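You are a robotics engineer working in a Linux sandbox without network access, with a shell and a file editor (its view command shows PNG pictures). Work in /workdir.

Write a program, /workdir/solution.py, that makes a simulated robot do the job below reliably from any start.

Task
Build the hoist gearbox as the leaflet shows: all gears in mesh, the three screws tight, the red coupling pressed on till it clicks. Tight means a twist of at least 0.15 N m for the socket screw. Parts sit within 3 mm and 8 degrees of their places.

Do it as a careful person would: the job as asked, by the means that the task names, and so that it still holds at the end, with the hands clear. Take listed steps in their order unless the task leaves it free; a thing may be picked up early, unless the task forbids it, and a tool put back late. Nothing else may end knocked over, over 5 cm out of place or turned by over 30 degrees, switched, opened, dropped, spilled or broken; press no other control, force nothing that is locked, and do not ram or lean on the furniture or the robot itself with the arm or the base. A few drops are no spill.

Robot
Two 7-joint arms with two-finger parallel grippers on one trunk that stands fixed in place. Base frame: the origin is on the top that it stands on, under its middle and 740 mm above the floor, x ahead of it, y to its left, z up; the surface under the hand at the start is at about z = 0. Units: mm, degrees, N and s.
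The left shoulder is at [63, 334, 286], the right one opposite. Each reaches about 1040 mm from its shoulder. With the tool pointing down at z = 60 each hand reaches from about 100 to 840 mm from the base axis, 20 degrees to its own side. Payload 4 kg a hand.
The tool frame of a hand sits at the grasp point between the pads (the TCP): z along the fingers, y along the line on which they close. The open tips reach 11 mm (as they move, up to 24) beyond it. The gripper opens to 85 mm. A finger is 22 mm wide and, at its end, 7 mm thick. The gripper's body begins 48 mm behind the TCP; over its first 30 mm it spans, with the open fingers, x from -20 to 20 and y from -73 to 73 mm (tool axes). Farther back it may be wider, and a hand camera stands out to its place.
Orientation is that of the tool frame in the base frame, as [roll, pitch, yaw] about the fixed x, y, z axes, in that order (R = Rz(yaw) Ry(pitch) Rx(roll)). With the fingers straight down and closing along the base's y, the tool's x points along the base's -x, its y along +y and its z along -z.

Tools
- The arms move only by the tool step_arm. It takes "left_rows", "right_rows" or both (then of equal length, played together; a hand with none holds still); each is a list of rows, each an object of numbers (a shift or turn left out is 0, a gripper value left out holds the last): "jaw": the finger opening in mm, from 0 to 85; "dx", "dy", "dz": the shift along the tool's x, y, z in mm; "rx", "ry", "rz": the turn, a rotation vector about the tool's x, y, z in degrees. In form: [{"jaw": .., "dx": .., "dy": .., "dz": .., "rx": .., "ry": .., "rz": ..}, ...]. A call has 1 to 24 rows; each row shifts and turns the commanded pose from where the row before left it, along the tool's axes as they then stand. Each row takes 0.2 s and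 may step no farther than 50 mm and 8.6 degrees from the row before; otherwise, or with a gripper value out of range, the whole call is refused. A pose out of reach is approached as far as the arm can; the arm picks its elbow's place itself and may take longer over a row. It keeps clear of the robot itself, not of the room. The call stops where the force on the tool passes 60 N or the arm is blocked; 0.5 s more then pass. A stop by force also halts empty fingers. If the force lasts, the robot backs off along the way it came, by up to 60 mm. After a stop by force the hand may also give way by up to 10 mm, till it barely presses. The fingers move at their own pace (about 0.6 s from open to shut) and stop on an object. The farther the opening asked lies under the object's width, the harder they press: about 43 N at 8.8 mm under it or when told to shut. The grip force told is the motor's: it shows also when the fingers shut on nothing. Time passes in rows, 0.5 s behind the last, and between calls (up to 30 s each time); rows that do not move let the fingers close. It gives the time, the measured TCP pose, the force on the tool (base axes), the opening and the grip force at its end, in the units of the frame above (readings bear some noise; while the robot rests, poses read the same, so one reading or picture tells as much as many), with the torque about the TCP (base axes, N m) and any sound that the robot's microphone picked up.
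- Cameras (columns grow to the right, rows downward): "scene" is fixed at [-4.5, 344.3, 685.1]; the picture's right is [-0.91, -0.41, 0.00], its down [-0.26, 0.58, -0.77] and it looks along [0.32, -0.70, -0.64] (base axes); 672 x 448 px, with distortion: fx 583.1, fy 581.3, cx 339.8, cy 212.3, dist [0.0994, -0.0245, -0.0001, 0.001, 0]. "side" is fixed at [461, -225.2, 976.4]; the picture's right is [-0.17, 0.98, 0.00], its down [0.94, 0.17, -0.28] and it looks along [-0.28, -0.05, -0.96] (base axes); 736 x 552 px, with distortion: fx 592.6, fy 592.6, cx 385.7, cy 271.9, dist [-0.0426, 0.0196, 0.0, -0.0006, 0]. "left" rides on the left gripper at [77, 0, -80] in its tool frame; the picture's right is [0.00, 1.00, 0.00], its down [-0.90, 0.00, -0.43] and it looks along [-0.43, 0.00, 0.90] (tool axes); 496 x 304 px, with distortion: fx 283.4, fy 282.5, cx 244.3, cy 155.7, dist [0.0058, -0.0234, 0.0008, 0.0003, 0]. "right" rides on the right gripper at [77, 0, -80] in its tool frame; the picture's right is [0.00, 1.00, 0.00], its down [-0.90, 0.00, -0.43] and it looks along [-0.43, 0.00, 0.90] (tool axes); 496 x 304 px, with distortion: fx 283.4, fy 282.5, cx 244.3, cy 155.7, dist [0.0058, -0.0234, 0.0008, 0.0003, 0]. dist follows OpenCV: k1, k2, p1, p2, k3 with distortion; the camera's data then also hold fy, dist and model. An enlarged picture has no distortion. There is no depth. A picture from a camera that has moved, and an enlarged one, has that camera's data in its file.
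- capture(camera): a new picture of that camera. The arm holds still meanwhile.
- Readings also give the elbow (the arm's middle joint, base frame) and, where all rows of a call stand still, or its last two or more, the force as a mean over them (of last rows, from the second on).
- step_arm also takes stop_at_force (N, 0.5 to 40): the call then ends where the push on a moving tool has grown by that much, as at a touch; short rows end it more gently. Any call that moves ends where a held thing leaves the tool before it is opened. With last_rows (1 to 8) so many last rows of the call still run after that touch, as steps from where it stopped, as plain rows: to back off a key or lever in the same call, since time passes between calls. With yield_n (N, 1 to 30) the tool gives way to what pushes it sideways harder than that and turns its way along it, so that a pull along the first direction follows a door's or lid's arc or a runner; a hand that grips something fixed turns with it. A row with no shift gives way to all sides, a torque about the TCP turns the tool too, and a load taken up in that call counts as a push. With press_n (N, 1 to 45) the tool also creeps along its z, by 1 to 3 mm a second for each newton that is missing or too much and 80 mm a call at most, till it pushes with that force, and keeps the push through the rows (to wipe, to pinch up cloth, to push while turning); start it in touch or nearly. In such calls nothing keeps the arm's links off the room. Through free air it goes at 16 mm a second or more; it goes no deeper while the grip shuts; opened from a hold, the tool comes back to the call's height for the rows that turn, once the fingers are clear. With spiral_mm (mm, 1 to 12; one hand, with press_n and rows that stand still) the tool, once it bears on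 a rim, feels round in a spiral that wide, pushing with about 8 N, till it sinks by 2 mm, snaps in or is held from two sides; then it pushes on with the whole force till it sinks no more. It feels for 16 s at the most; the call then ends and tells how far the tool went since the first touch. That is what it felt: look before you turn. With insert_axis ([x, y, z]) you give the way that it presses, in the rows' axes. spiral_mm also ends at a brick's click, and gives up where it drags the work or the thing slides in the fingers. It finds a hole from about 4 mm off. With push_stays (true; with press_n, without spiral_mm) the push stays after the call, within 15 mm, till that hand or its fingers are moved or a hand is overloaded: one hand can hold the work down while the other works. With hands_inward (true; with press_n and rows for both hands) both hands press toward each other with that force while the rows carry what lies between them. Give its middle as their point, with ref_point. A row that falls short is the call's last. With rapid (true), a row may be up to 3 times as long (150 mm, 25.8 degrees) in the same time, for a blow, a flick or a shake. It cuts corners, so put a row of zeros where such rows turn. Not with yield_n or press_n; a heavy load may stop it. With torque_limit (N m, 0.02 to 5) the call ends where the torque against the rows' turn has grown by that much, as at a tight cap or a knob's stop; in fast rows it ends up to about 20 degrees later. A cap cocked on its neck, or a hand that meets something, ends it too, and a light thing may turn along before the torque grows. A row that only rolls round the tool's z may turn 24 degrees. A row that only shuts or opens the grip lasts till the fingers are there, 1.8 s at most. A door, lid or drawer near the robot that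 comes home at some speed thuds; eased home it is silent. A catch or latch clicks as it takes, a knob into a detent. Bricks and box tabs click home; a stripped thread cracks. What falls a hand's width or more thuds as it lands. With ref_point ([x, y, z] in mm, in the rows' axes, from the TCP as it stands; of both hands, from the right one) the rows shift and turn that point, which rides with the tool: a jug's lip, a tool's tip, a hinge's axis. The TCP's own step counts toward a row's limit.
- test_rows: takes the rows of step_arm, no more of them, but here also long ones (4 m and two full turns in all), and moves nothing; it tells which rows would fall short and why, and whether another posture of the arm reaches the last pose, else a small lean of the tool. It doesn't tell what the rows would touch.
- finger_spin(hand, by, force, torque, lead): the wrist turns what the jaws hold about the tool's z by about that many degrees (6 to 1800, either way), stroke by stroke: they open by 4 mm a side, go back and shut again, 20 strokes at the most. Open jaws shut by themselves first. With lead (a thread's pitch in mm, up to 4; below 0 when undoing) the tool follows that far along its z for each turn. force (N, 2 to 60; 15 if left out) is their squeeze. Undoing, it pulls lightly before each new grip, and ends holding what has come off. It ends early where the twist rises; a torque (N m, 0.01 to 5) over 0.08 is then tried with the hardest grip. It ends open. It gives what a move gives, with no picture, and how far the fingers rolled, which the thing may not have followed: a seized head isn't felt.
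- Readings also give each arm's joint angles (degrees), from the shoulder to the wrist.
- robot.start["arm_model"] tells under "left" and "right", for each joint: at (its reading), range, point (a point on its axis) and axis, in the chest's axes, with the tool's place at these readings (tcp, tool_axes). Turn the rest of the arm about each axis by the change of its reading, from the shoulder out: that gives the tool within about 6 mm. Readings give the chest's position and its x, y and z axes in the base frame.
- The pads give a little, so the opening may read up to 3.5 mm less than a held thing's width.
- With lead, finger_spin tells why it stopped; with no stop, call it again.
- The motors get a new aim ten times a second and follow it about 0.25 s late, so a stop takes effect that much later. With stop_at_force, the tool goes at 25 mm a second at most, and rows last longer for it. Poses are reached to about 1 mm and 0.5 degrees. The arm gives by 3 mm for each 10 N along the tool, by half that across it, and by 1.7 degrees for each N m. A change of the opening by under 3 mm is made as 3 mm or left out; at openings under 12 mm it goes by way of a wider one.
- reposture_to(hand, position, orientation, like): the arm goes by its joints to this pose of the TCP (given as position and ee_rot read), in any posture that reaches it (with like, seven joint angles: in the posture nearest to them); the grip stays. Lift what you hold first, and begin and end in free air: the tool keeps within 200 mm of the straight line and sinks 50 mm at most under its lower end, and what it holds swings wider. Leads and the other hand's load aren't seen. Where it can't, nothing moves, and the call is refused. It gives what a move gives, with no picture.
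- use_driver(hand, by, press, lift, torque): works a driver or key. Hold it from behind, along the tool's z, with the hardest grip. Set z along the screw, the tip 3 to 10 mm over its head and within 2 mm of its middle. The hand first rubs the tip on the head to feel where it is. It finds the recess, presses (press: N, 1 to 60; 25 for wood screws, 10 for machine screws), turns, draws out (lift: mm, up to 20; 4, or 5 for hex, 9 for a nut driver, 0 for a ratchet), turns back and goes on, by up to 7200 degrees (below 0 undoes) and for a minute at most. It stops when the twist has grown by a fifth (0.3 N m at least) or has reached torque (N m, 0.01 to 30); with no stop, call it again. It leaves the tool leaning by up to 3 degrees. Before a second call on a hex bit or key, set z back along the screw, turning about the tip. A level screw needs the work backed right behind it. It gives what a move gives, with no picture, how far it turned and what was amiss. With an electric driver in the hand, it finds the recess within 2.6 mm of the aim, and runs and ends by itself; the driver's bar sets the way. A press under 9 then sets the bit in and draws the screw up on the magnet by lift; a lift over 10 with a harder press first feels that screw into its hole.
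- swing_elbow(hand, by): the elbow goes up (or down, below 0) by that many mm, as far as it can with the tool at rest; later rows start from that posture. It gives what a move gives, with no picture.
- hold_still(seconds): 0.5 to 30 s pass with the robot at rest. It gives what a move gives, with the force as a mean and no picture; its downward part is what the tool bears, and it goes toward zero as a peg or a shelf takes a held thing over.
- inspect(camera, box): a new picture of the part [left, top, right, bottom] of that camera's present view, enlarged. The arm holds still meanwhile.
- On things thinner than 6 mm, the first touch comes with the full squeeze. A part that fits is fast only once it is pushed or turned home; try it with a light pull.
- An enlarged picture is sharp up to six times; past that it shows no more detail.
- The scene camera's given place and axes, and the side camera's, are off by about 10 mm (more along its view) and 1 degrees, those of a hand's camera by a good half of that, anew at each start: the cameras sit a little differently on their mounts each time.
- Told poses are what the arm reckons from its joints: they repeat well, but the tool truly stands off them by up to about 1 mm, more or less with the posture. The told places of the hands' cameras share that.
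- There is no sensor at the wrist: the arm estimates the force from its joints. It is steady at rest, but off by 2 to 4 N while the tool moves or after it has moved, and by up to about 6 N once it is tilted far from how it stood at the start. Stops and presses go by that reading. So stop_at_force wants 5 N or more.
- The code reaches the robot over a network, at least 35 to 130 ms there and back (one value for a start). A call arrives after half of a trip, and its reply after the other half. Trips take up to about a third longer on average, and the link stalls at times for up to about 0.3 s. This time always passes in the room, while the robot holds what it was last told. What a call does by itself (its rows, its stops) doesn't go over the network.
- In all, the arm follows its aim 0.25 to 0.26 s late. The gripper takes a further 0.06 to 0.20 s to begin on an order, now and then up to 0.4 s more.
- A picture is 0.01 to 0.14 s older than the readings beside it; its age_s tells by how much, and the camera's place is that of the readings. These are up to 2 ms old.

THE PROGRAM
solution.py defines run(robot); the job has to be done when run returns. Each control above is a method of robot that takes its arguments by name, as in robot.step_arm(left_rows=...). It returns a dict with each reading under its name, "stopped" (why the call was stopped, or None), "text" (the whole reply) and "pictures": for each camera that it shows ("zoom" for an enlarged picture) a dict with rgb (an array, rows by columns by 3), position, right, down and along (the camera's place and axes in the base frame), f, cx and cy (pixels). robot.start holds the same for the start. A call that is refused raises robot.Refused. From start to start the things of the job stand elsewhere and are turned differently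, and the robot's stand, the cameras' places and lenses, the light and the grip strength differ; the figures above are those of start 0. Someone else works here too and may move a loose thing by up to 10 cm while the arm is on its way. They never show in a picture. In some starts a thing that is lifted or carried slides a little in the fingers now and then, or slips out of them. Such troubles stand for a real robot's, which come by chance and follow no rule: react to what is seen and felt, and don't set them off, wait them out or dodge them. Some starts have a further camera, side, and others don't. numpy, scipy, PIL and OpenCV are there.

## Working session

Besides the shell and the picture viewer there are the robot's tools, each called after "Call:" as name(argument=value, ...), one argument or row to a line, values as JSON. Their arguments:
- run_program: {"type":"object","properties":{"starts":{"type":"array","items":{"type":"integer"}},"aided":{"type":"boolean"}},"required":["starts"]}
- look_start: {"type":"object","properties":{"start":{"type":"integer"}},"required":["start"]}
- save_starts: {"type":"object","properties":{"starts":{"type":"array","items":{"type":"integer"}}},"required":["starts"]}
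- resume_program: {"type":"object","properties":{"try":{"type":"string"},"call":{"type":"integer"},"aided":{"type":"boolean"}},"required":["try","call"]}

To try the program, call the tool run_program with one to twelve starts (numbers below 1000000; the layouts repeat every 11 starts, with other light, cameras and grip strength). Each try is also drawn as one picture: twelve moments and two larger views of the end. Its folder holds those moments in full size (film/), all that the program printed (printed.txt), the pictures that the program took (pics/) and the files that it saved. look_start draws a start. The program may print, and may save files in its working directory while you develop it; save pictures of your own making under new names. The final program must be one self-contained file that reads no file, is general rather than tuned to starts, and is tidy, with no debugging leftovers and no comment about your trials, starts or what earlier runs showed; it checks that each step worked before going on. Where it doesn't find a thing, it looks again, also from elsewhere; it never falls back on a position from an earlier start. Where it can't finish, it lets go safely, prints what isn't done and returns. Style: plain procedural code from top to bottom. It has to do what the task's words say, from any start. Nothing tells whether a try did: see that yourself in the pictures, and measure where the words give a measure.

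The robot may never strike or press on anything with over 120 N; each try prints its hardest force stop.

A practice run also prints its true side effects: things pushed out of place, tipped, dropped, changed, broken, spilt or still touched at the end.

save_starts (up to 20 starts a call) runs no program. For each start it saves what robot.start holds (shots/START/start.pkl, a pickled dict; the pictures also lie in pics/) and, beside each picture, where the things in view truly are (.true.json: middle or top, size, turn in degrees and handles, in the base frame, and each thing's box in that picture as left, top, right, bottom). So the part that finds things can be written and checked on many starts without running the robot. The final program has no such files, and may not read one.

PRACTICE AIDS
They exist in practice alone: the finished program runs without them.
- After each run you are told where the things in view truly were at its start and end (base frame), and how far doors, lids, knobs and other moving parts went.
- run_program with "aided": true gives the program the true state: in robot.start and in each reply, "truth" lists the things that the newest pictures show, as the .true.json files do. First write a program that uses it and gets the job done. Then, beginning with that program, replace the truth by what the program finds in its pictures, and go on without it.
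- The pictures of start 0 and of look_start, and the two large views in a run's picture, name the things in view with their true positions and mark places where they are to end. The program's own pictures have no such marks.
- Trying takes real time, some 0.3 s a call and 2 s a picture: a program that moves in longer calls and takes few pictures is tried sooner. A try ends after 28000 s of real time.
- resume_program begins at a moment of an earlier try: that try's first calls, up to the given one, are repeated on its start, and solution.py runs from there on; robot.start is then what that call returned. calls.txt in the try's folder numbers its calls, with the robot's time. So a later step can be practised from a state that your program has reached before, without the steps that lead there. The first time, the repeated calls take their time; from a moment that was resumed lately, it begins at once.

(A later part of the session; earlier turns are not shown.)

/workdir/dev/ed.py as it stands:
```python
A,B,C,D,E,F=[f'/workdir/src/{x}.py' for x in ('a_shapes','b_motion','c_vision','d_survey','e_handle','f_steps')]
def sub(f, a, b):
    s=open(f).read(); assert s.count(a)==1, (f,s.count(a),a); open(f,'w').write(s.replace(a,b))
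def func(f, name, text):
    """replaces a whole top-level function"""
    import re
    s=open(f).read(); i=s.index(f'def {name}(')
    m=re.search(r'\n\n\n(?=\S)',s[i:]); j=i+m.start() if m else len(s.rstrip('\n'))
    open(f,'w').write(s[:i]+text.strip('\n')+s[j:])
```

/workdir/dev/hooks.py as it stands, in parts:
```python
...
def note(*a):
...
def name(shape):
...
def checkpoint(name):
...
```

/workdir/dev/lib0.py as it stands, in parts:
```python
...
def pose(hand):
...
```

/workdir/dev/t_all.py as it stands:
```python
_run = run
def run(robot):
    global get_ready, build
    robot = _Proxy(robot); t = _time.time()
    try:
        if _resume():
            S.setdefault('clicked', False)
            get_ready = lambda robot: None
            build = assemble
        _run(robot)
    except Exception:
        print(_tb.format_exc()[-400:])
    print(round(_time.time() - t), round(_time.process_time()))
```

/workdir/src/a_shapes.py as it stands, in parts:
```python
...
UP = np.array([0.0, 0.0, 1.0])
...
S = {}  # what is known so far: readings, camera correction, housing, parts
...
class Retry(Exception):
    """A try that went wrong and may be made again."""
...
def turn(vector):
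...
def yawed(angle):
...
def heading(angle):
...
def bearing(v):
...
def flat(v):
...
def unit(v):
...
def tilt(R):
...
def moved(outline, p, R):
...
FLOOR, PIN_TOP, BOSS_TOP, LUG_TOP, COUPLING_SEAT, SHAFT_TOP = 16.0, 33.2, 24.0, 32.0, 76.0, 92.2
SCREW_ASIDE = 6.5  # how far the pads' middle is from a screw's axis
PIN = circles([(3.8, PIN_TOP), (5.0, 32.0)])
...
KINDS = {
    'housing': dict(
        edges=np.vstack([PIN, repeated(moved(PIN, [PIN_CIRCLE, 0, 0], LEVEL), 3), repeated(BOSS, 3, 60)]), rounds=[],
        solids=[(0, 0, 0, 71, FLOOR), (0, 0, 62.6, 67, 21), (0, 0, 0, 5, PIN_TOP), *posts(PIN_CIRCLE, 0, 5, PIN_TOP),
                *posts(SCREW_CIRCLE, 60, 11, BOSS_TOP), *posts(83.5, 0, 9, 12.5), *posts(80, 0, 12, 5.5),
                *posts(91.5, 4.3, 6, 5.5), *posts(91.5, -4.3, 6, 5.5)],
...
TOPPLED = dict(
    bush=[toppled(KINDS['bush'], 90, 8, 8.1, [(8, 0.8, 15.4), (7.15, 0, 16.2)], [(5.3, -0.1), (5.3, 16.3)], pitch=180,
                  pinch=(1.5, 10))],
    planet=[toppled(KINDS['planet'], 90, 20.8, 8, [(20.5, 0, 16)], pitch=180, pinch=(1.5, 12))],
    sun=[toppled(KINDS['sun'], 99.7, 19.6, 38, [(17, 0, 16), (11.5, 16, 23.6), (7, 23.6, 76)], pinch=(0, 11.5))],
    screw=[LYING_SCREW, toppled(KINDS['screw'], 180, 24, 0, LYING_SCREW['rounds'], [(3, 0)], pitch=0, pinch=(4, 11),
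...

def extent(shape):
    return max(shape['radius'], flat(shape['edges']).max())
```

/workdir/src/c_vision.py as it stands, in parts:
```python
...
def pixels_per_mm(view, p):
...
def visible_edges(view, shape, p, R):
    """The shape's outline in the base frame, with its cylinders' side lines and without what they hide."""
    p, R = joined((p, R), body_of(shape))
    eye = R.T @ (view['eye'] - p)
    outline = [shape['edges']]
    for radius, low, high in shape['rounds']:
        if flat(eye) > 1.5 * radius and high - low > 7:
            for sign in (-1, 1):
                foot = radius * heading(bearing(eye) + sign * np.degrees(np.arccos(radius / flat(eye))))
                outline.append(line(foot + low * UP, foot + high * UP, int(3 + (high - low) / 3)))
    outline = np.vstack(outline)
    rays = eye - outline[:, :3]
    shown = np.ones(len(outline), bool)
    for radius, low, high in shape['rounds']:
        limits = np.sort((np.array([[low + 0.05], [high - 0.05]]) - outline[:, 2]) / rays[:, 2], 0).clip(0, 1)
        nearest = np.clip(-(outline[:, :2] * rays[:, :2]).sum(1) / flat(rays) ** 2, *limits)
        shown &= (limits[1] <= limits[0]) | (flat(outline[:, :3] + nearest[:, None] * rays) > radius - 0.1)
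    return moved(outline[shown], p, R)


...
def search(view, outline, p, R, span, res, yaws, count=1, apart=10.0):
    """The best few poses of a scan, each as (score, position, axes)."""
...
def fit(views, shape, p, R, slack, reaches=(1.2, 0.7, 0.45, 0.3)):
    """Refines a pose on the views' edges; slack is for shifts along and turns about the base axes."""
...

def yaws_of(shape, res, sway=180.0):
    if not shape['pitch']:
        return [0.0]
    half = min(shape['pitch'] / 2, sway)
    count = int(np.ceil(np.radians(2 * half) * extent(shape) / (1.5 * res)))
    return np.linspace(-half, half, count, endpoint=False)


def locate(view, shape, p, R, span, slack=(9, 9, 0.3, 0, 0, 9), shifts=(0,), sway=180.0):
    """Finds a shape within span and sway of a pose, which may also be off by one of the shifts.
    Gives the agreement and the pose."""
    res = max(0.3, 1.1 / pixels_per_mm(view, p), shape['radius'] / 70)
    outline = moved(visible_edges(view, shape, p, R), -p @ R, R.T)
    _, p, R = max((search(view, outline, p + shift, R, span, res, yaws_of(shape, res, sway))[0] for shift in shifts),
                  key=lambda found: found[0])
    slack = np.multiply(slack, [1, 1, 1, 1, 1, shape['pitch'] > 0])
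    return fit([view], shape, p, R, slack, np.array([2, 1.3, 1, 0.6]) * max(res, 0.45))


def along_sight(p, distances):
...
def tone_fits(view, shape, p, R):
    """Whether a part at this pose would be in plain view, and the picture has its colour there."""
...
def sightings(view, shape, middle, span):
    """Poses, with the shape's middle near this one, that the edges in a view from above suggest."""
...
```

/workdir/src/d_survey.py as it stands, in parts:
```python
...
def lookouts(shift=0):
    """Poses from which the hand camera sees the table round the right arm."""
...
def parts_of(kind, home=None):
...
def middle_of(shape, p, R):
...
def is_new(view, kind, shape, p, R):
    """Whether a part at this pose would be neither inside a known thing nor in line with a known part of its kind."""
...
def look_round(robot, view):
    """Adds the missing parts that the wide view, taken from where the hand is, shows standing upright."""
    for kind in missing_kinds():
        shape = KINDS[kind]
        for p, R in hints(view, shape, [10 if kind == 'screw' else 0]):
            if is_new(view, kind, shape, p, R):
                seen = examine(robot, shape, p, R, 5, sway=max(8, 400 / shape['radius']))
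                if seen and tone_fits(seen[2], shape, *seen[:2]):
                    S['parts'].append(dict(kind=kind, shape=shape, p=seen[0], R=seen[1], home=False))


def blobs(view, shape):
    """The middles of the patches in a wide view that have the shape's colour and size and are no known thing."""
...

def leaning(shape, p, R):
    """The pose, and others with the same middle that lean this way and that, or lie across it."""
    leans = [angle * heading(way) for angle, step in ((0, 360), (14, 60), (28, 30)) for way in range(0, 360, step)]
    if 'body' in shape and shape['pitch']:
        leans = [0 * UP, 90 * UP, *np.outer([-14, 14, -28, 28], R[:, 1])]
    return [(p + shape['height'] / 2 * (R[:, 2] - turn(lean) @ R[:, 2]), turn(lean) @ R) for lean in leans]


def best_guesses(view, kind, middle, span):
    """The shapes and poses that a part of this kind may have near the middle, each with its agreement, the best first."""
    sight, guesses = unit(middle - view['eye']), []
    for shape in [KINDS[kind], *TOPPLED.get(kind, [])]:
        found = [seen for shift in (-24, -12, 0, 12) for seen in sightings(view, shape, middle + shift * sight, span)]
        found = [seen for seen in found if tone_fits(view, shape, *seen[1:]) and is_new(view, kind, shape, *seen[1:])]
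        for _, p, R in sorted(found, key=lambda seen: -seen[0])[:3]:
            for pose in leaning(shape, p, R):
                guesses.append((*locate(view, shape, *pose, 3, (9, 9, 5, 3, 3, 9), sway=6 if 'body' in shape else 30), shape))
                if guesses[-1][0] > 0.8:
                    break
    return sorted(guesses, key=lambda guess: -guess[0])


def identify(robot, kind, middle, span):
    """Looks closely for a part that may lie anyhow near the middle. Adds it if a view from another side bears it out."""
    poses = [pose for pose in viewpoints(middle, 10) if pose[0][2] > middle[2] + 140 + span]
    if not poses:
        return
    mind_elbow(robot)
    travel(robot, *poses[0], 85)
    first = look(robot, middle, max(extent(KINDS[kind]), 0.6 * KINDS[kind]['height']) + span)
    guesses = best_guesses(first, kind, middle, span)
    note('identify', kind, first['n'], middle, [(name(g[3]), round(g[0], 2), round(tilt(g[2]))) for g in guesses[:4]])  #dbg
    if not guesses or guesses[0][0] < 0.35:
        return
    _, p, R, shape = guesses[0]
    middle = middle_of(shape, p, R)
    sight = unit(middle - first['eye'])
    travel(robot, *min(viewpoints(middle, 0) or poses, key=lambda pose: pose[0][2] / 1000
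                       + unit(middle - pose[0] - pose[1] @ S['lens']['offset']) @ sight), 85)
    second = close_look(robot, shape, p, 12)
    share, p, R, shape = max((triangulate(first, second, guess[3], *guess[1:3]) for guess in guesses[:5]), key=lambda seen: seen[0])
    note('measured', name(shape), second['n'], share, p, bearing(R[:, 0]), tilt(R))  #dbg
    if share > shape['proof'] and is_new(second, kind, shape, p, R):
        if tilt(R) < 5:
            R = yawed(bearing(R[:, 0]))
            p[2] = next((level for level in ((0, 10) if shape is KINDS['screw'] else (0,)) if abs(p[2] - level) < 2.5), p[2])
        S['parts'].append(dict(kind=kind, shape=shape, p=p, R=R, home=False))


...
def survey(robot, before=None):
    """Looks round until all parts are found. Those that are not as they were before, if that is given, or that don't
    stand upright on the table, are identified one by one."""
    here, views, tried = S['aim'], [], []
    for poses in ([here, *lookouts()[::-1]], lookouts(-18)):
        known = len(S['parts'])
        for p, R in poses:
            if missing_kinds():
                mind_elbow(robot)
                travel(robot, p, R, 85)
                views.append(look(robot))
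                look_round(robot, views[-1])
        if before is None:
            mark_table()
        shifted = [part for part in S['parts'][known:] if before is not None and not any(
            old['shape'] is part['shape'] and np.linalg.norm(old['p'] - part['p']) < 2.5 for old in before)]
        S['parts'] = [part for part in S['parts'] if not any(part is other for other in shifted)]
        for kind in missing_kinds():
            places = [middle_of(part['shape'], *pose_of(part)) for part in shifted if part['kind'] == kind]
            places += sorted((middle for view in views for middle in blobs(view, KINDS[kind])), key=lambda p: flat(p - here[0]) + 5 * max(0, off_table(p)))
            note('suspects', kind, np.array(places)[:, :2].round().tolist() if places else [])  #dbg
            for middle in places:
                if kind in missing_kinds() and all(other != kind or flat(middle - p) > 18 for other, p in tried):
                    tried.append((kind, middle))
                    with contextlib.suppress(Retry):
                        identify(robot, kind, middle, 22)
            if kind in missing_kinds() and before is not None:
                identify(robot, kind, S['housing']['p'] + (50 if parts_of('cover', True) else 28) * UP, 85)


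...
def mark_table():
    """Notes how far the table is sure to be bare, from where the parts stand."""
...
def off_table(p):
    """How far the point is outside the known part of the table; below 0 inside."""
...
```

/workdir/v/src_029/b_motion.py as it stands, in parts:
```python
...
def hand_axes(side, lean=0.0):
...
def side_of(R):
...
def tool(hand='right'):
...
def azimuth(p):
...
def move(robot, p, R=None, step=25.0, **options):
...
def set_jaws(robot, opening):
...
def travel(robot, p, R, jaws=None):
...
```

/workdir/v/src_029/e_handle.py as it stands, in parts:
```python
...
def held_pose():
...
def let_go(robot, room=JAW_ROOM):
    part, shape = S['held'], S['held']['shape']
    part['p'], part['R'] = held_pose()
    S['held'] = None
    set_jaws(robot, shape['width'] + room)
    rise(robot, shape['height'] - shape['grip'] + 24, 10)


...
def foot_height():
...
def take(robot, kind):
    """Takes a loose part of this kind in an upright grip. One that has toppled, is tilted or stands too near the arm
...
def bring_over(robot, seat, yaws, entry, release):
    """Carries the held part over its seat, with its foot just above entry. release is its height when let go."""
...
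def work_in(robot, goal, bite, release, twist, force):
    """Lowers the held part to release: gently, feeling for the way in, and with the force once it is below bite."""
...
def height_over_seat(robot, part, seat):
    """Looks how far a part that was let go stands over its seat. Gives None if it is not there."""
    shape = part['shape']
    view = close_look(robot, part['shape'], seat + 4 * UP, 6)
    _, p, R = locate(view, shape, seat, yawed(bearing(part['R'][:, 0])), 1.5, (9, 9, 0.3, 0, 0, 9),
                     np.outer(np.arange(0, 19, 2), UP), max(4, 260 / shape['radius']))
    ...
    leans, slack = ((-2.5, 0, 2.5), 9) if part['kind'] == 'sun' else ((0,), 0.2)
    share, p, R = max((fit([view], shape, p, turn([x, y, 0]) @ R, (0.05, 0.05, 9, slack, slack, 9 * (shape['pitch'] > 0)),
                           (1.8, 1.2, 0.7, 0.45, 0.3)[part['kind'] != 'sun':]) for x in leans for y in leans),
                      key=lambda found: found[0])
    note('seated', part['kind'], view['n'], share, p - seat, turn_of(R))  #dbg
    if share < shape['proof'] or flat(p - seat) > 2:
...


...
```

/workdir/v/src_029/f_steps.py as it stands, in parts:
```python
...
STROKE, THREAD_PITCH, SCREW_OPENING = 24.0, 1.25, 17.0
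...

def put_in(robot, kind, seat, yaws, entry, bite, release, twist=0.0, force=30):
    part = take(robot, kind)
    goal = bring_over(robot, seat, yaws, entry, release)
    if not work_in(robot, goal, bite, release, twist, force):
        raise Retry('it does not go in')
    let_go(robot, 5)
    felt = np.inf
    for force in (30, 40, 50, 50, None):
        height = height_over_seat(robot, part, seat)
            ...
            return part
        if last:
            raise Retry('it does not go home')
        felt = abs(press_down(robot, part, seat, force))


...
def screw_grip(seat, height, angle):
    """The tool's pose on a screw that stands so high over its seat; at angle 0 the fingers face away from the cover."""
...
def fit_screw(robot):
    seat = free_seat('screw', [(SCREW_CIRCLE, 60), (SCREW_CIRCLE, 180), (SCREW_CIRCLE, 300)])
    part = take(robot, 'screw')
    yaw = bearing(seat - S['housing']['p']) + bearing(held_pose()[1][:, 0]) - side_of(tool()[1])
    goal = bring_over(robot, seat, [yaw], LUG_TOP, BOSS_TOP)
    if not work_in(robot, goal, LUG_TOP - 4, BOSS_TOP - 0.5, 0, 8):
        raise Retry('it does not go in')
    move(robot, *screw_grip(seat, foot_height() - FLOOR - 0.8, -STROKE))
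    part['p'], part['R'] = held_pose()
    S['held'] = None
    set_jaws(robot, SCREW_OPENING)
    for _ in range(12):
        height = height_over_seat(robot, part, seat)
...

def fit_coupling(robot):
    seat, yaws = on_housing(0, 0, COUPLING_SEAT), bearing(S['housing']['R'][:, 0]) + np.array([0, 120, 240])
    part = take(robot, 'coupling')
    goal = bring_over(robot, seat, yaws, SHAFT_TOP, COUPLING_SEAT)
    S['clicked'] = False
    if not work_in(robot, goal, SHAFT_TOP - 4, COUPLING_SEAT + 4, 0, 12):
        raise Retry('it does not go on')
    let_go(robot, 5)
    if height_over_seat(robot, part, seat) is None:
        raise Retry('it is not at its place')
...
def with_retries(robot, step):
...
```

View /workdir/v/m.png

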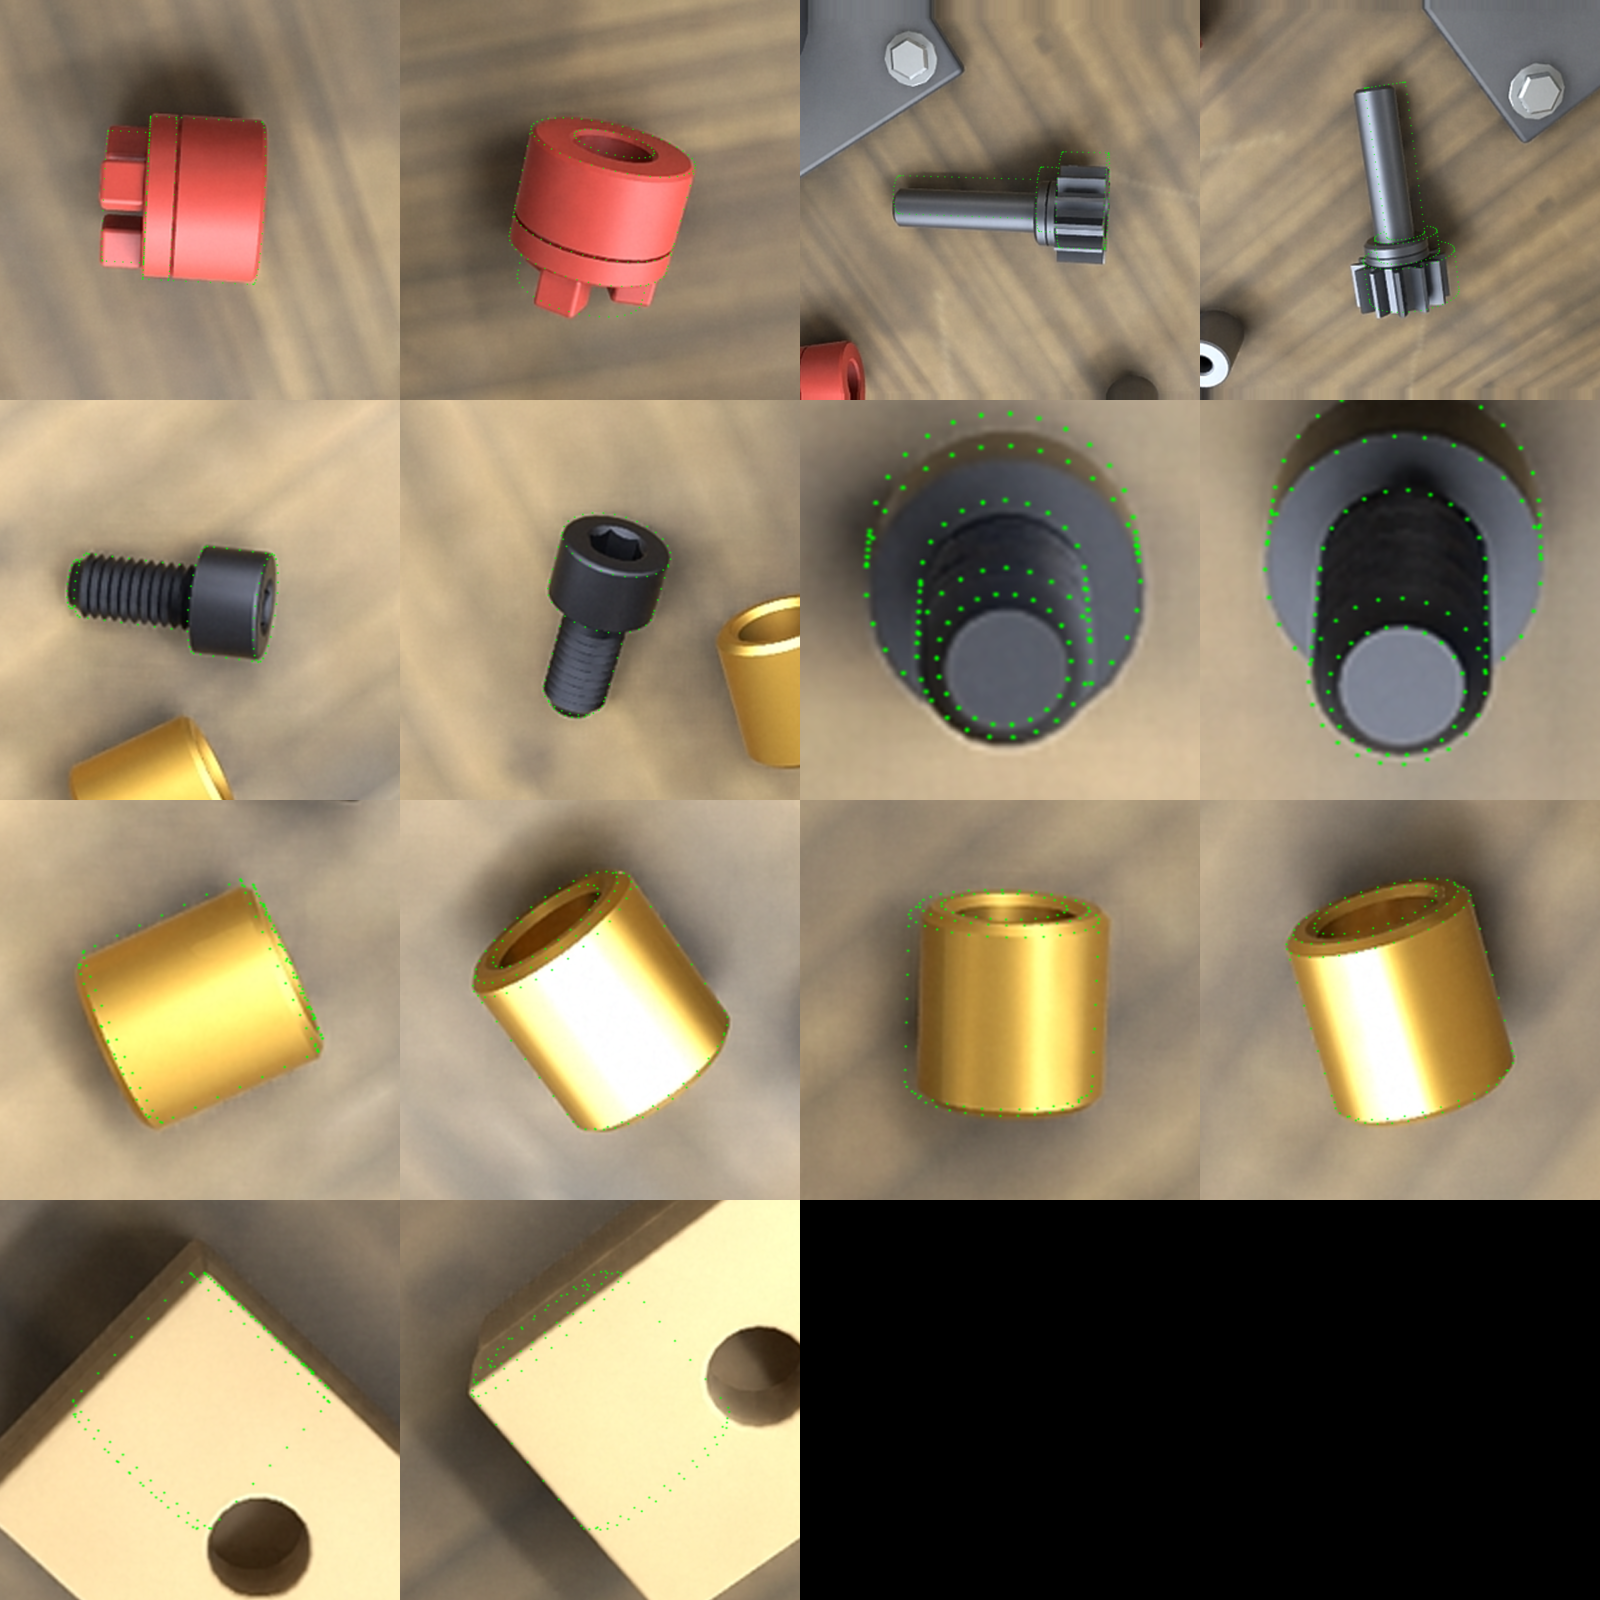

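```bash
cd /workdir/dev && python3 - <<'E'
from ed import *
func(D,'leaning','''
def refined(view, shape, p, R):
    """Fits of a sighted part to the view, begun from poses that lean this way and that. One that lies on its side
    may also lie across, or a little aside, since the gleam along it passes for an edge."""
    middle, slack = middle_of(shape, p, R), (9, 9, 5, 3, 3, 9)
    if 'body' in shape and shape['pitch']:
        for yaw, lean, aside in itertools.product((0, 90), (0, -14, 14, -28, 28), (0, -2.5, 2.5, -5, 5)):
            axes = R @ yawed(yaw) @ turn([0, lean, 0])
            yield fit([view], shape, middle + axes @ [0, aside, -shape['height'] / 2], axes, slack, (2, 1.2, 0.7, 0.4))
    else:
        for lean, step in ((0, 360), (14, 60), (28, 30)):
            for axes in (turn(lean * heading(way)) @ R for way in range(0, 360, step)):
                yield locate(view, shape, middle - shape['height'] / 2 * axes[:, 2], axes, 3, slack, sway=30)
''')
func(D,'best_guesses','''
def best_guesses(view, kind, middle, span):
    """The poses and shapes that a part of this kind may have near the middle, each with its agreement, the best first."""
    sight, guesses = unit(middle - view['eye']), []
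    for shape in [KINDS[kind], *TOPPLED.get(kind, [])]:
        found = [seen for shift in (-24, -12, 0, 12) for seen in sightings(view, shape, middle + shift * sight, span)]
        found = [seen for seen in found if tone_fits(view, shape, *seen[1:]) and is_new(view, kind, shape, *seen[1:])]
        for _, p, R in sorted(found, key=lambda seen: -seen[0])[:3]:
            for share, *pose in refined(view, shape, p, R):
                guesses.append((share, *pose, shape))
                if share > 0.85:
                    break
    return sorted(guesses, key=lambda guess: -guess[0])
''')
func(D,'triangulate','''
def triangulate(first, second, shape, p, R):
    """Corrects a pose from the first view by the second. Gives the agreement of the worse one, the pose and the shape."""
    sight = unit(middle_of(shape, p, R) - first['eye'])
    _, p_seen, R = max((fit([second], shape, p + shift * sight, R, (2, 2, 2, 1, 1, 1), (2, 1.2, 0.7))
                        for shift in range(-24, 25, 3)), key=lambda seen: seen[0])
    rays = np.stack([sight, unit(second['eye'] - middle_of(shape, p_seen, R))], 1)
    p = p + sight * np.linalg.lstsq(rays, p_seen - p, rcond=None)[0][0]
    _, p, R = fit([first, second], shape, p, R, (9, 9, 9, 5, 5, 9 * (shape['pitch'] > 0)), (1.8, 1.2, 0.7))
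    return min(fit([view], shape, p, R, (1, 1, 0.1, 0.2, 0.2, 0.2))[0] for view in (first, second)), p, R, shape
''')
E
python3 y1.py
```

```text
coupling 26 20.1 0.5 [('coupling~0', 0.72, 0), ('coupling~0', 0.72, 0), ('coupling~0', 0.71, 0), ('coupling~0', 0.71, 1)]
      coupling~0 0.64 [202.19  56.11  -0.12] 157 1.4 True True
      coupling~0 0.64 [202.16  56.06  -0.14] 157 1.4 True True
      coupling~0 0.63 [202.2   56.15  -0.13] 157 1.4 True True
sun 32 10.8 0.5 [('sun~0', 0.66, 2), ('sun~0', 0.62, 1), ('sun~0', 0.52, 8), ('sun~0', 0.46, 10)]
      sun~0 0.55 [294.66  78.09  -1.98] 148 0.1 True True
      sun~0 0.47 [294.76  78.69   0.05] 147 1.6 True True
      sun~0 0.43 [293.37  79.77  -0.04] 146 5.7 True True
screw 34 4.0 0.4 [('screw~0', 0.79, 3), ('screw~0', 0.75, 2), ('screw~0', 0.73, 0), ('screw~0', 0.73, 1)]
      screw~0 0.55 [ 275.57 -485.05    0.12] -132 10.1 True True
      screw~0 0.53 [ 275.46 -484.93    0.17] -132 11.5 True True
      screw~0 0.52 [ 277.08 -486.3     0.06] -129 6.3 True True
screw 36 4.1 0.4 [('screw~1', 0.71, 1), ('screw~1', 0.69, 1), ('screw', 0.64, 4), ('screw', 0.6, 10)]
      screw~1 0.69 [ 283.15 -293.69    1.14] 0 0.8 True True
      screw~1 0.69 [ 283.15 -293.72    1.11] 0 0.7 True True
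      screw 0.5 [ 283.55 -293.85  -14.27] 0 1.9 True True
bush 38 2.0 0.5 [('bush~0', 0.64, 4), ('bush~0', 0.63, 9), ('bush~0', 0.62, 2), ('bush~0', 0.62, 13)]
      bush~0 0.61 [ 260.34 -466.86   -0.33] 81 2.3 True True
      bush~0 0.56 [ 260.38 -466.69   -1.02] 81 3.7 True True
      bush~0 0.4 [ 257.39 -466.17   -3.75] -10 12.7 True True
bush 40 2.0 0.5 [('bush~0', 0.62, 3), ('bush~0', 0.58, 3), ('bush~0', 0.58, 4), ('bush~0', 0.57, 3)]
      bush~0 0.58 [ 202.86 -197.91    0.81] 139 0.3 True True
      bush~0 0.56 [ 203.01 -197.94    0.52] 139 1.2 True True
      bush~0 0.55 [ 202.97 -197.91    0.65] 139 1.2 True True
bush 42 2.0 0.5 [('bush~0', 0.55, 6), ('bush~0', 0.54, 9), ('bush~0', 0.53, 6), ('bush~0', 0.52, 5)]
      bush~0 0.2 [393.15 -14.8  -29.21] 92 8.4 True True
      bush~0 0.13 [393.79 -14.88 -29.57] 88 8.8 True True
      bush~0 0.13 [398.28 -23.31  11.65] -180 14.3 True True
bush 44 none
```

```bash
cd /workdir/dev && python3 - <<'E'
from ed import *
sub(A,'''def extent(shape):''','''def on_side(shape):
    return 'body' in shape and shape['pitch'] > 0


def extent(shape):''')
sub(C,"int(3 + (high - low) / 3)))","int(3 + (high - low) / spacing)))")
sub(C,"    outline = [shape['edges']]\n","    outline, spacing = [shape['edges']], 0.7 if on_side(shape) else 3\n")
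func(C,'locate','''
def locate(view, shape, p, R, span, slack=(9, 9, 0.3, 0, 0, 9), shifts=(0,), sway=180.0):
    """Finds a shape within span and sway of a pose, which may also be off by one of the shifts. Gives the agreement
    and the pose. A part on its side is also tried a little aside, since the gleam along it passes for an edge."""
    res = max(0.3, 1.1 / pixels_per_mm(view, p), shape['radius'] / 70)
    outline = moved(visible_edges(view, shape, p, R), -p @ R, R.T)
    _, p, R = best_of(search(view, outline, p + shift, R, span, res, yaws_of(shape, res, sway))[0] for shift in shifts)
    slack, reaches = np.multiply(slack, [1, 1, 1, 1, 1, shape['pitch'] > 0]), np.array([2, 1.3, 1, 0.6]) * max(res, 0.45)
    return best_of(fit([view], shape, p + aside * R[:, 1], R, slack, reaches)
                   for aside in (np.arange(-6, 7, 1.5) if on_side(shape) else [0]))
''')
sub(C,'''def yaws_of(''','''def best_of(found):
    return max(found, key=lambda item: item[0])


def yaws_of(''')
func(D,'refined','''
def leaning(shape, p, R):
    """The pose, and others with the same middle that lean this way and that, or lie across it."""
    leans = [angle * heading(way) for angle, step in ((0, 360), (14, 60), (28, 30)) for way in range(0, 360, step)]
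    if on_side(shape):
        leans = [0 * UP, 90 * UP, *np.outer([-14, 14, -28, 28], R[:, 1])]
    return [(p + shape['height'] / 2 * (R[:, 2] - turn(lean) @ R[:, 2]), turn(lean) @ R) for lean in leans]
''')
sub(D,'''            for share, *pose in refined(view, shape, p, R):
                guesses.append((share, *pose, shape))
                if share > 0.85:
''','''            for pose in leaning(shape, p, R):
                guesses.append((*locate(view, shape, *pose, 3, (9, 9, 5, 3, 3, 9), sway=6 if on_side(shape) else 30), shape))
                if guesses[-1][0] > 0.8:
''')
func(D,'triangulate','''
def triangulate(first, second, shape, p, R):
    """Corrects a pose from the first view by the second, and lays it on the table if that fits about as well.
    Gives the agreement of the worse view, the pose and the shape."""
    sight, free = unit(middle_of(shape, p, R) - first['eye']), 9 * (shape['pitch'] > 0)
    _, p_seen, R = best_of(fit([second], shape, p + shift * sight, R, (2, 2, 2, 1, 1, 1), (2, 1.2, 0.7))
                           for shift in range(-24, 25, 3))
    rays = np.stack([sight, unit(second['eye'] - middle_of(shape, p_seen, R))], 1)
    p = p + sight * np.linalg.lstsq(rays, p_seen - p, rcond=None)[0][0]
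    _, p, R = fit([first, second], shape, p, R, (9, 9, 9, 5, 5, free), (1.8, 1.2, 0.7))
    found = [(min(fit([view], shape, p, R, (1, 1, 0.1, 0.2, 0.2, 0.2))[0] for view in (first, second)), p, R)]
    for level in (0, RACK) if shape is KINDS['screw'] else (0,):
        if abs(p[2] - level) < 5 and tilt(R) < 16:
            seen = [locate(view, shape, np.r_[p[:2], level], yawed(bearing(R[:, 0])), 3, sway=6) for view in (first, second)]
            found.append((min(seen[0][0], seen[1][0]) + 0.06 - (flat(seen[0][1] - seen[1][1]) > 2.5), *best_of(seen)[1:]))
    return *best_of(found), shape
''')
sub(D,'''    share, p, R, shape = max((triangulate(first, second, guess[3], *guess[1:3]) for guess in guesses[:5]), key=lambda seen: seen[0])
''','''    share, p, R, shape = best_of(triangulate(first, second, guess[3], *guess[1:3]) for guess in guesses[:6])
''')
sub(D,'''        if tilt(R) < 5:
            R = yawed(bearing(R[:, 0]))
            p[2] = next((level for level in ((0, 10) if shape is KINDS['screw'] else (0,)) if abs(p[2] - level) < 2.5), p[2])
        S['parts'].append(dict(kind=kind, shape=shape, p=p, R=R, home=False))
''','''        S['parts'].append(dict(kind=kind, shape=shape, p=p, R=R if tilt(R) > 5 else yawed(bearing(R[:, 0])), home=False))
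''')
sub(D,"[10 if kind == 'screw' else 0]","[RACK if kind == 'screw' else 0]")
sub(A,"SCREW_ASIDE = 6.5 ","RACK = 10.0  # the height of a screw's foot in the rack\nSCREW_ASIDE = 6.5 ")
sub(E,'''    share, p, R = max((fit([view], shape, p, turn([x, y, 0]) @ R, (0.05, 0.05, 9, slack, slack, 9 * (shape['pitch'] > 0)),
                           (1.8, 1.2, 0.7, 0.45, 0.3)[part['kind'] != 'sun':]) for x in leans for y in leans),
                      key=lambda found: found[0])
''','''    share, p, R = best_of(fit([view], shape, p, turn([x, y, 0]) @ R, (0.05, 0.05, 9, slack, slack, 9 * (shape['pitch'] > 0)),
                              (1.8, 1.2, 0.7, 0.45, 0.3)[part['kind'] != 'sun':]) for x in leans for y in leans)
''')
E
sed -i 's/g\[:5\]/g[:6]/' y1.py; python3 y1.py
```

```text
coupling 26 22.4 1.9 [('coupling~0', 0.72, 1), ('coupling~0', 0.71, 0), ('coupling~0', 0.5, 12), ('coupling~0', 0.46, 24)]
      coupling~0 0.67 [202.94  56.1    0.08] 156 0.0 True True
      coupling~0 0.67 [202.94  56.09   0.07] 156 0.0 True True
      coupling~0 0.67 [202.91  56.11   0.11] 156 0.0 True True
sun 32 10.8 2.3 [('sun~0', 0.82, 2), ('sun~0', 0.82, 2), ('sun~0', 0.79, 1), ('sun~0', 0.6, 31)]
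      sun~0 0.73 [294.61  77.96  -0.05] 148 0.0 True True
      sun~0 0.72 [294.61  77.96  -0.05] 148 0.0 True True
      sun~0 0.72 [294.62  77.95  -0.04] 148 0.0 True True
screw 34 4.7 1.3 [('screw~0', 0.81, 1), ('screw~0', 0.77, 1), ('screw~0', 0.7, 28), ('screw~0', 0.69, 16)]
      screw~0 0.69 [ 276.68 -484.43   -2.43] -131 3.9 True True
      screw~0 0.65 [ 276.61 -485.57   -0.13] -130 0.0 True True
      screw~0 0.64 [ 276.63 -485.55   -0.15] -130 0.0 True True
screw 36 5.1 0.5 [('screw~1', 0.71, 1), ('screw~1', 0.69, 1), ('screw', 0.64, 4), ('screw', 0.6, 10)]
      screw~1 0.79 [ 283.09 -293.9     0.02] 0 0.0 True True
      screw~1 0.77 [ 283.09 -293.9     0.03] 0 0.0 True True
      screw 0.5 [ 283.55 -293.85  -14.27] 0 1.9 True True
bush 38 2.4 1.3 [('bush~0', 0.64, 9), ('bush~0', 0.63, 4), ('bush~0', 0.59, 3), ('bush~0', 0.52, 4)]
      bush~0 0.69 [ 260.17 -466.58   -0.26] 80 0.0 True True
      bush~0 0.69 [ 260.17 -466.58   -0.26] 80 0.0 True True
      bush~0 0.69 [ 260.18 -466.58   -0.25] 80 0.0 True True
bush 40 2.9 1.3 [('bush~0', 0.65, 5), ('bush~0', 0.65, 5), ('bush~0', 0.63, 1), ('bush~0', 0.62, 1)]
      bush~0 0.7 [ 202.88 -198.1    -0.05] -41 0.0 True True
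      bush~0 0.7 [ 202.88 -198.1    -0.05] -41 0.0 True True
      bush~0 0.69 [ 202.89 -198.1    -0.06] -41 0.0 True True
bush 42 2.5 0.7 [('bush~0', 0.51, 6), ('bush~0', 0.5, 6), ('bush~0', 0.5, 6), ('bush~0', 0.42, 1)]
      bush~0 0.23 [404.92 -14.72  47.03] 89 19.8 True True
      bush~0 0.23 [407.16 -14.7   47.01] 90 16.6 True True
      bush~0 0.21 [401.64 -22.08   4.59] 91 6.7 True True
bush 44 6.0 0.5 [('bush~0', 0.5, 2), ('bush~0', 0.46, 0), ('bush~0', 0.46, 14), ('bush~0', 0.45, 15)]
      bush~0 0.3 [181.51 -75.07  16.18] 72 8.7 True False
      bush~0 0.29 [181.54 -75.08  15.89] 71 8.5 True False
      bush~0 0.22 [180.74 -75.62  14.65] 72 8.6 True False
```

```bash
cd /workdir/dev && python3 - <<'E'
from ed import *
sub(D,'''    found = [(min(fit([view], shape, p, R, (1, 1, 0.1, 0.2, 0.2, 0.2))[0] for view in (first, second)), p, R)]
''','''    share = min(fit([view], shape, p, R, (1, 1, 0.1, 0.2, 0.2, 0.2))[0] for view in (first, second))
    found = [(share + 0.05 * min(0, p[2]), p, R)]
''')
sub(D,"lookouts(-18)):\n        known","lookouts(-18 + 6 * S['tries'])):\n        known")
sub(D,'''            places += sorted((middle for view in views for middle in blobs(view, KINDS[kind])), key=lambda p: flat(p - here[0]) + 5 * max(0, off_table(p)))
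''','''            places += sorted((middle for view in views for middle in blobs(view, KINDS[kind])),
                             key=lambda p: flat(p - here[0]) + 5 * max(0, off_table(p)))
''')
sub(F,"    mark_table()\n","")
sub(F,'''def put_in(robot, kind, seat, yaws, entry, bite, release, twist=0.0, force=30):
    part = take(robot, kind)
    goal = bring_over(robot, seat, yaws, entry, release)
    if not work_in(robot, goal, bite, release, twist, force):
        raise Retry('it does not go in')
    let_go(robot, 5)
    felt = np.inf
''','''def left_on_seat(robot, kind, seat):
    """The part that a try which went wrong has left on this seat all the same, or None."""
    for part in parts_of(kind, False):
        if flat(part['p'] - seat) < 25 and part['shape'] is KINDS[kind]:
            side = bearing(seat - S['housing']['p']) if kind == 'screw' else azimuth(seat)
            travel(robot, seat + (part['shape']['height'] + 65) * UP, hand_axes(side), 60)
            if height_over_seat(robot, part, seat) is not None:
                S['stale'] = False
                return None if part.pop('stuck', False) else part
    return None


def set_on_seat(robot, kind, seat, yaws, entry, bite, release, twist, force):
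    part = left_on_seat(robot, kind, seat)
    if not part:
        part = take(robot, kind)
        if not work_in(robot, bring_over(robot, seat, yaws, entry, release), bite, release, twist, force):
            raise Retry('it does not go in')
        let_go(robot, 5)
    return part


def put_in(robot, kind, seat, yaws, entry, bite, release, twist=0.0, force=30):
    part, felt = set_on_seat(robot, kind, seat, yaws, entry, bite, release, twist, force), np.inf
''')
sub(F,'''        if last:
            raise Retry''','''        if last:
            part['stuck'] = True
            raise Retry''')
sub(F,'''    part = take(robot, 'screw')
    yaw = bearing(seat - S['housing']['p']) + bearing(held_pose()[1][:, 0]) - side_of(tool()[1])
    goal = bring_over(robot, seat, [yaw], LUG_TOP, BOSS_TOP)
    if not work_in(robot, goal, LUG_TOP - 4, BOSS_TOP - 0.5, 0, 8):
        raise Retry('it does not go in')
    move(robot, *screw_grip(seat, foot_height() - FLOOR - 0.8, -STROKE))
    part['p'], part['R'] = held_pose()
    S['held'] = None
    set_jaws(robot, SCREW_OPENING)
''','''    part = left_on_seat(robot, 'screw', seat)
    if part:
        travel(robot, *screw_grip(part['p'] * [1, 1, 0] + FLOOR * UP, part['p'][2] - FLOOR, 0), SCREW_OPENING)
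    else:
        part = take(robot, 'screw')
        yaw = bearing(seat - S['housing']['p']) + bearing(held_pose()[1][:, 0]) - side_of(tool()[1])
        goal = bring_over(robot, seat, [yaw], LUG_TOP, BOSS_TOP)
        if not work_in(robot, goal, LUG_TOP - 4, BOSS_TOP - 0.5, 0, 8):
            raise Retry('it does not go in')
        move(robot, *screw_grip(seat, foot_height() - FLOOR - 0.8, -STROKE))
        part['p'], part['R'] = held_pose()
        S['held'] = None
        set_jaws(robot, SCREW_OPENING)
''')
sub(F,'''    part = take(robot, 'coupling')
    goal = bring_over(robot, seat, yaws, SHAFT_TOP, COUPLING_SEAT)
    S['clicked'] = False
    if not work_in(robot, goal, SHAFT_TOP - 4, COUPLING_SEAT + 4, 0, 12):
        raise Retry('it does not go on')
    let_go(robot, 5)
''','''    S['clicked'] = False
    part = set_on_seat(robot, 'coupling', seat, yaws, SHAFT_TOP, SHAFT_TOP - 4, COUPLING_SEAT + 4, 0, 12)
''')
sub(F,'''        S['held'] = None
        checkpoint('drop''','''        S['held']['p'], S['held']['R'] = held_pose()
        S['held'] = None
        checkpoint('drop''')
E
cat > t_find.py <<'E'
_assemble = assemble
def assemble(robot):
    with_retries(robot, survey_again)
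    checkpoint('found')
    for q in S['parts']: note(name(q['shape']), q['p'], bearing(q['R'][:, 0]), tilt(q['R']))
    _assemble(robot)
E
cat t_all.py >> t_find.py; cd ..; ls runs/027_start27/state_*; python3 dev/build.py dev t_find runs/027_start27/state_looked.pkl; grep -n "CHECKPOINT" runs/027_start27/log.txt
```

```text
runs/027_start27/state_looked.pkl
runs/027_start27/state_survey.pkl
runs/027_start27/state_toppled.pkl
resume at call 452
22:[57 t92] CHECKPOINT survey call 57
139:[427 t772] CHECKPOINT toppled call 427
148:[452 t823] CHECKPOINT looked call 452
```

```bash
cd /workdir/dev && python3 - <<'E'
from ed import *
sub(F,"    S['clicked'] = False\n","    S['clicked'] &= S['tries'] > 0\n")
E
cd ..; python3 dev/build.py dev t_find runs/027_start27/state_looked.pkl
```

```text
resume at call 452
```

Call:
resume_program(
  try="runs/027_start27",
  call=452,
)

```text
start 27: the program ran to its end; ended at 3045 s after 938 calls; force stops 0; side effects: none; picture: runs/030_start27/film.png
truly, at the start (base frame, mm): bronze bush middle [217.0, -247.0, 8.0], turned -73.0 degrees; bronze bush middle [254.0, -261.0, 8.0], turned -115.0 degrees; bronze bush middle [192.0, -202.0, 8.0], turned -95.0 degrees; bronze bush middle [198.0, -395.0, 8.0], turned -95.0 degrees; planet gear middle [59.0, -104.0, 8.0], turned -76.0 degrees; planet gear middle [101.0, -235.0, 8.0], turned -91.0 degrees; planet gear middle [210.0, -333.0, 8.0], turned -65.0 degrees; sun gear shaft middle [91.0, -422.0, 38.0], turned -119.0 degrees; ring gear middle [403.0, -467.0, 9.0], turned -89.0 degrees; gearbox cover middle [384.0, -280.0, 27.0], turned -30.0 degrees; socket screw middle [395.0, -35.0, 22.0], turned -90.0 degrees; socket screw middle [395.0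, -75.0, 22.0], turned -90.0 degrees; socket screw middle [395.0, -115.0, 22.0], turned -90.0 degrees; drive coupling middle [237.0, -497.0, 15.0], turned -65.0 degrees; leaflet middle [584.0, -215.0, 133.0], turned -90.0 degrees; hex key middle [455.0, -75.0, 13.0], turned -90.0 degrees
truly, at the end (base frame, mm): 
Stopped: it has slid in the fingers. Not fitted: sun, cover, screw, coupling
2326 740
```

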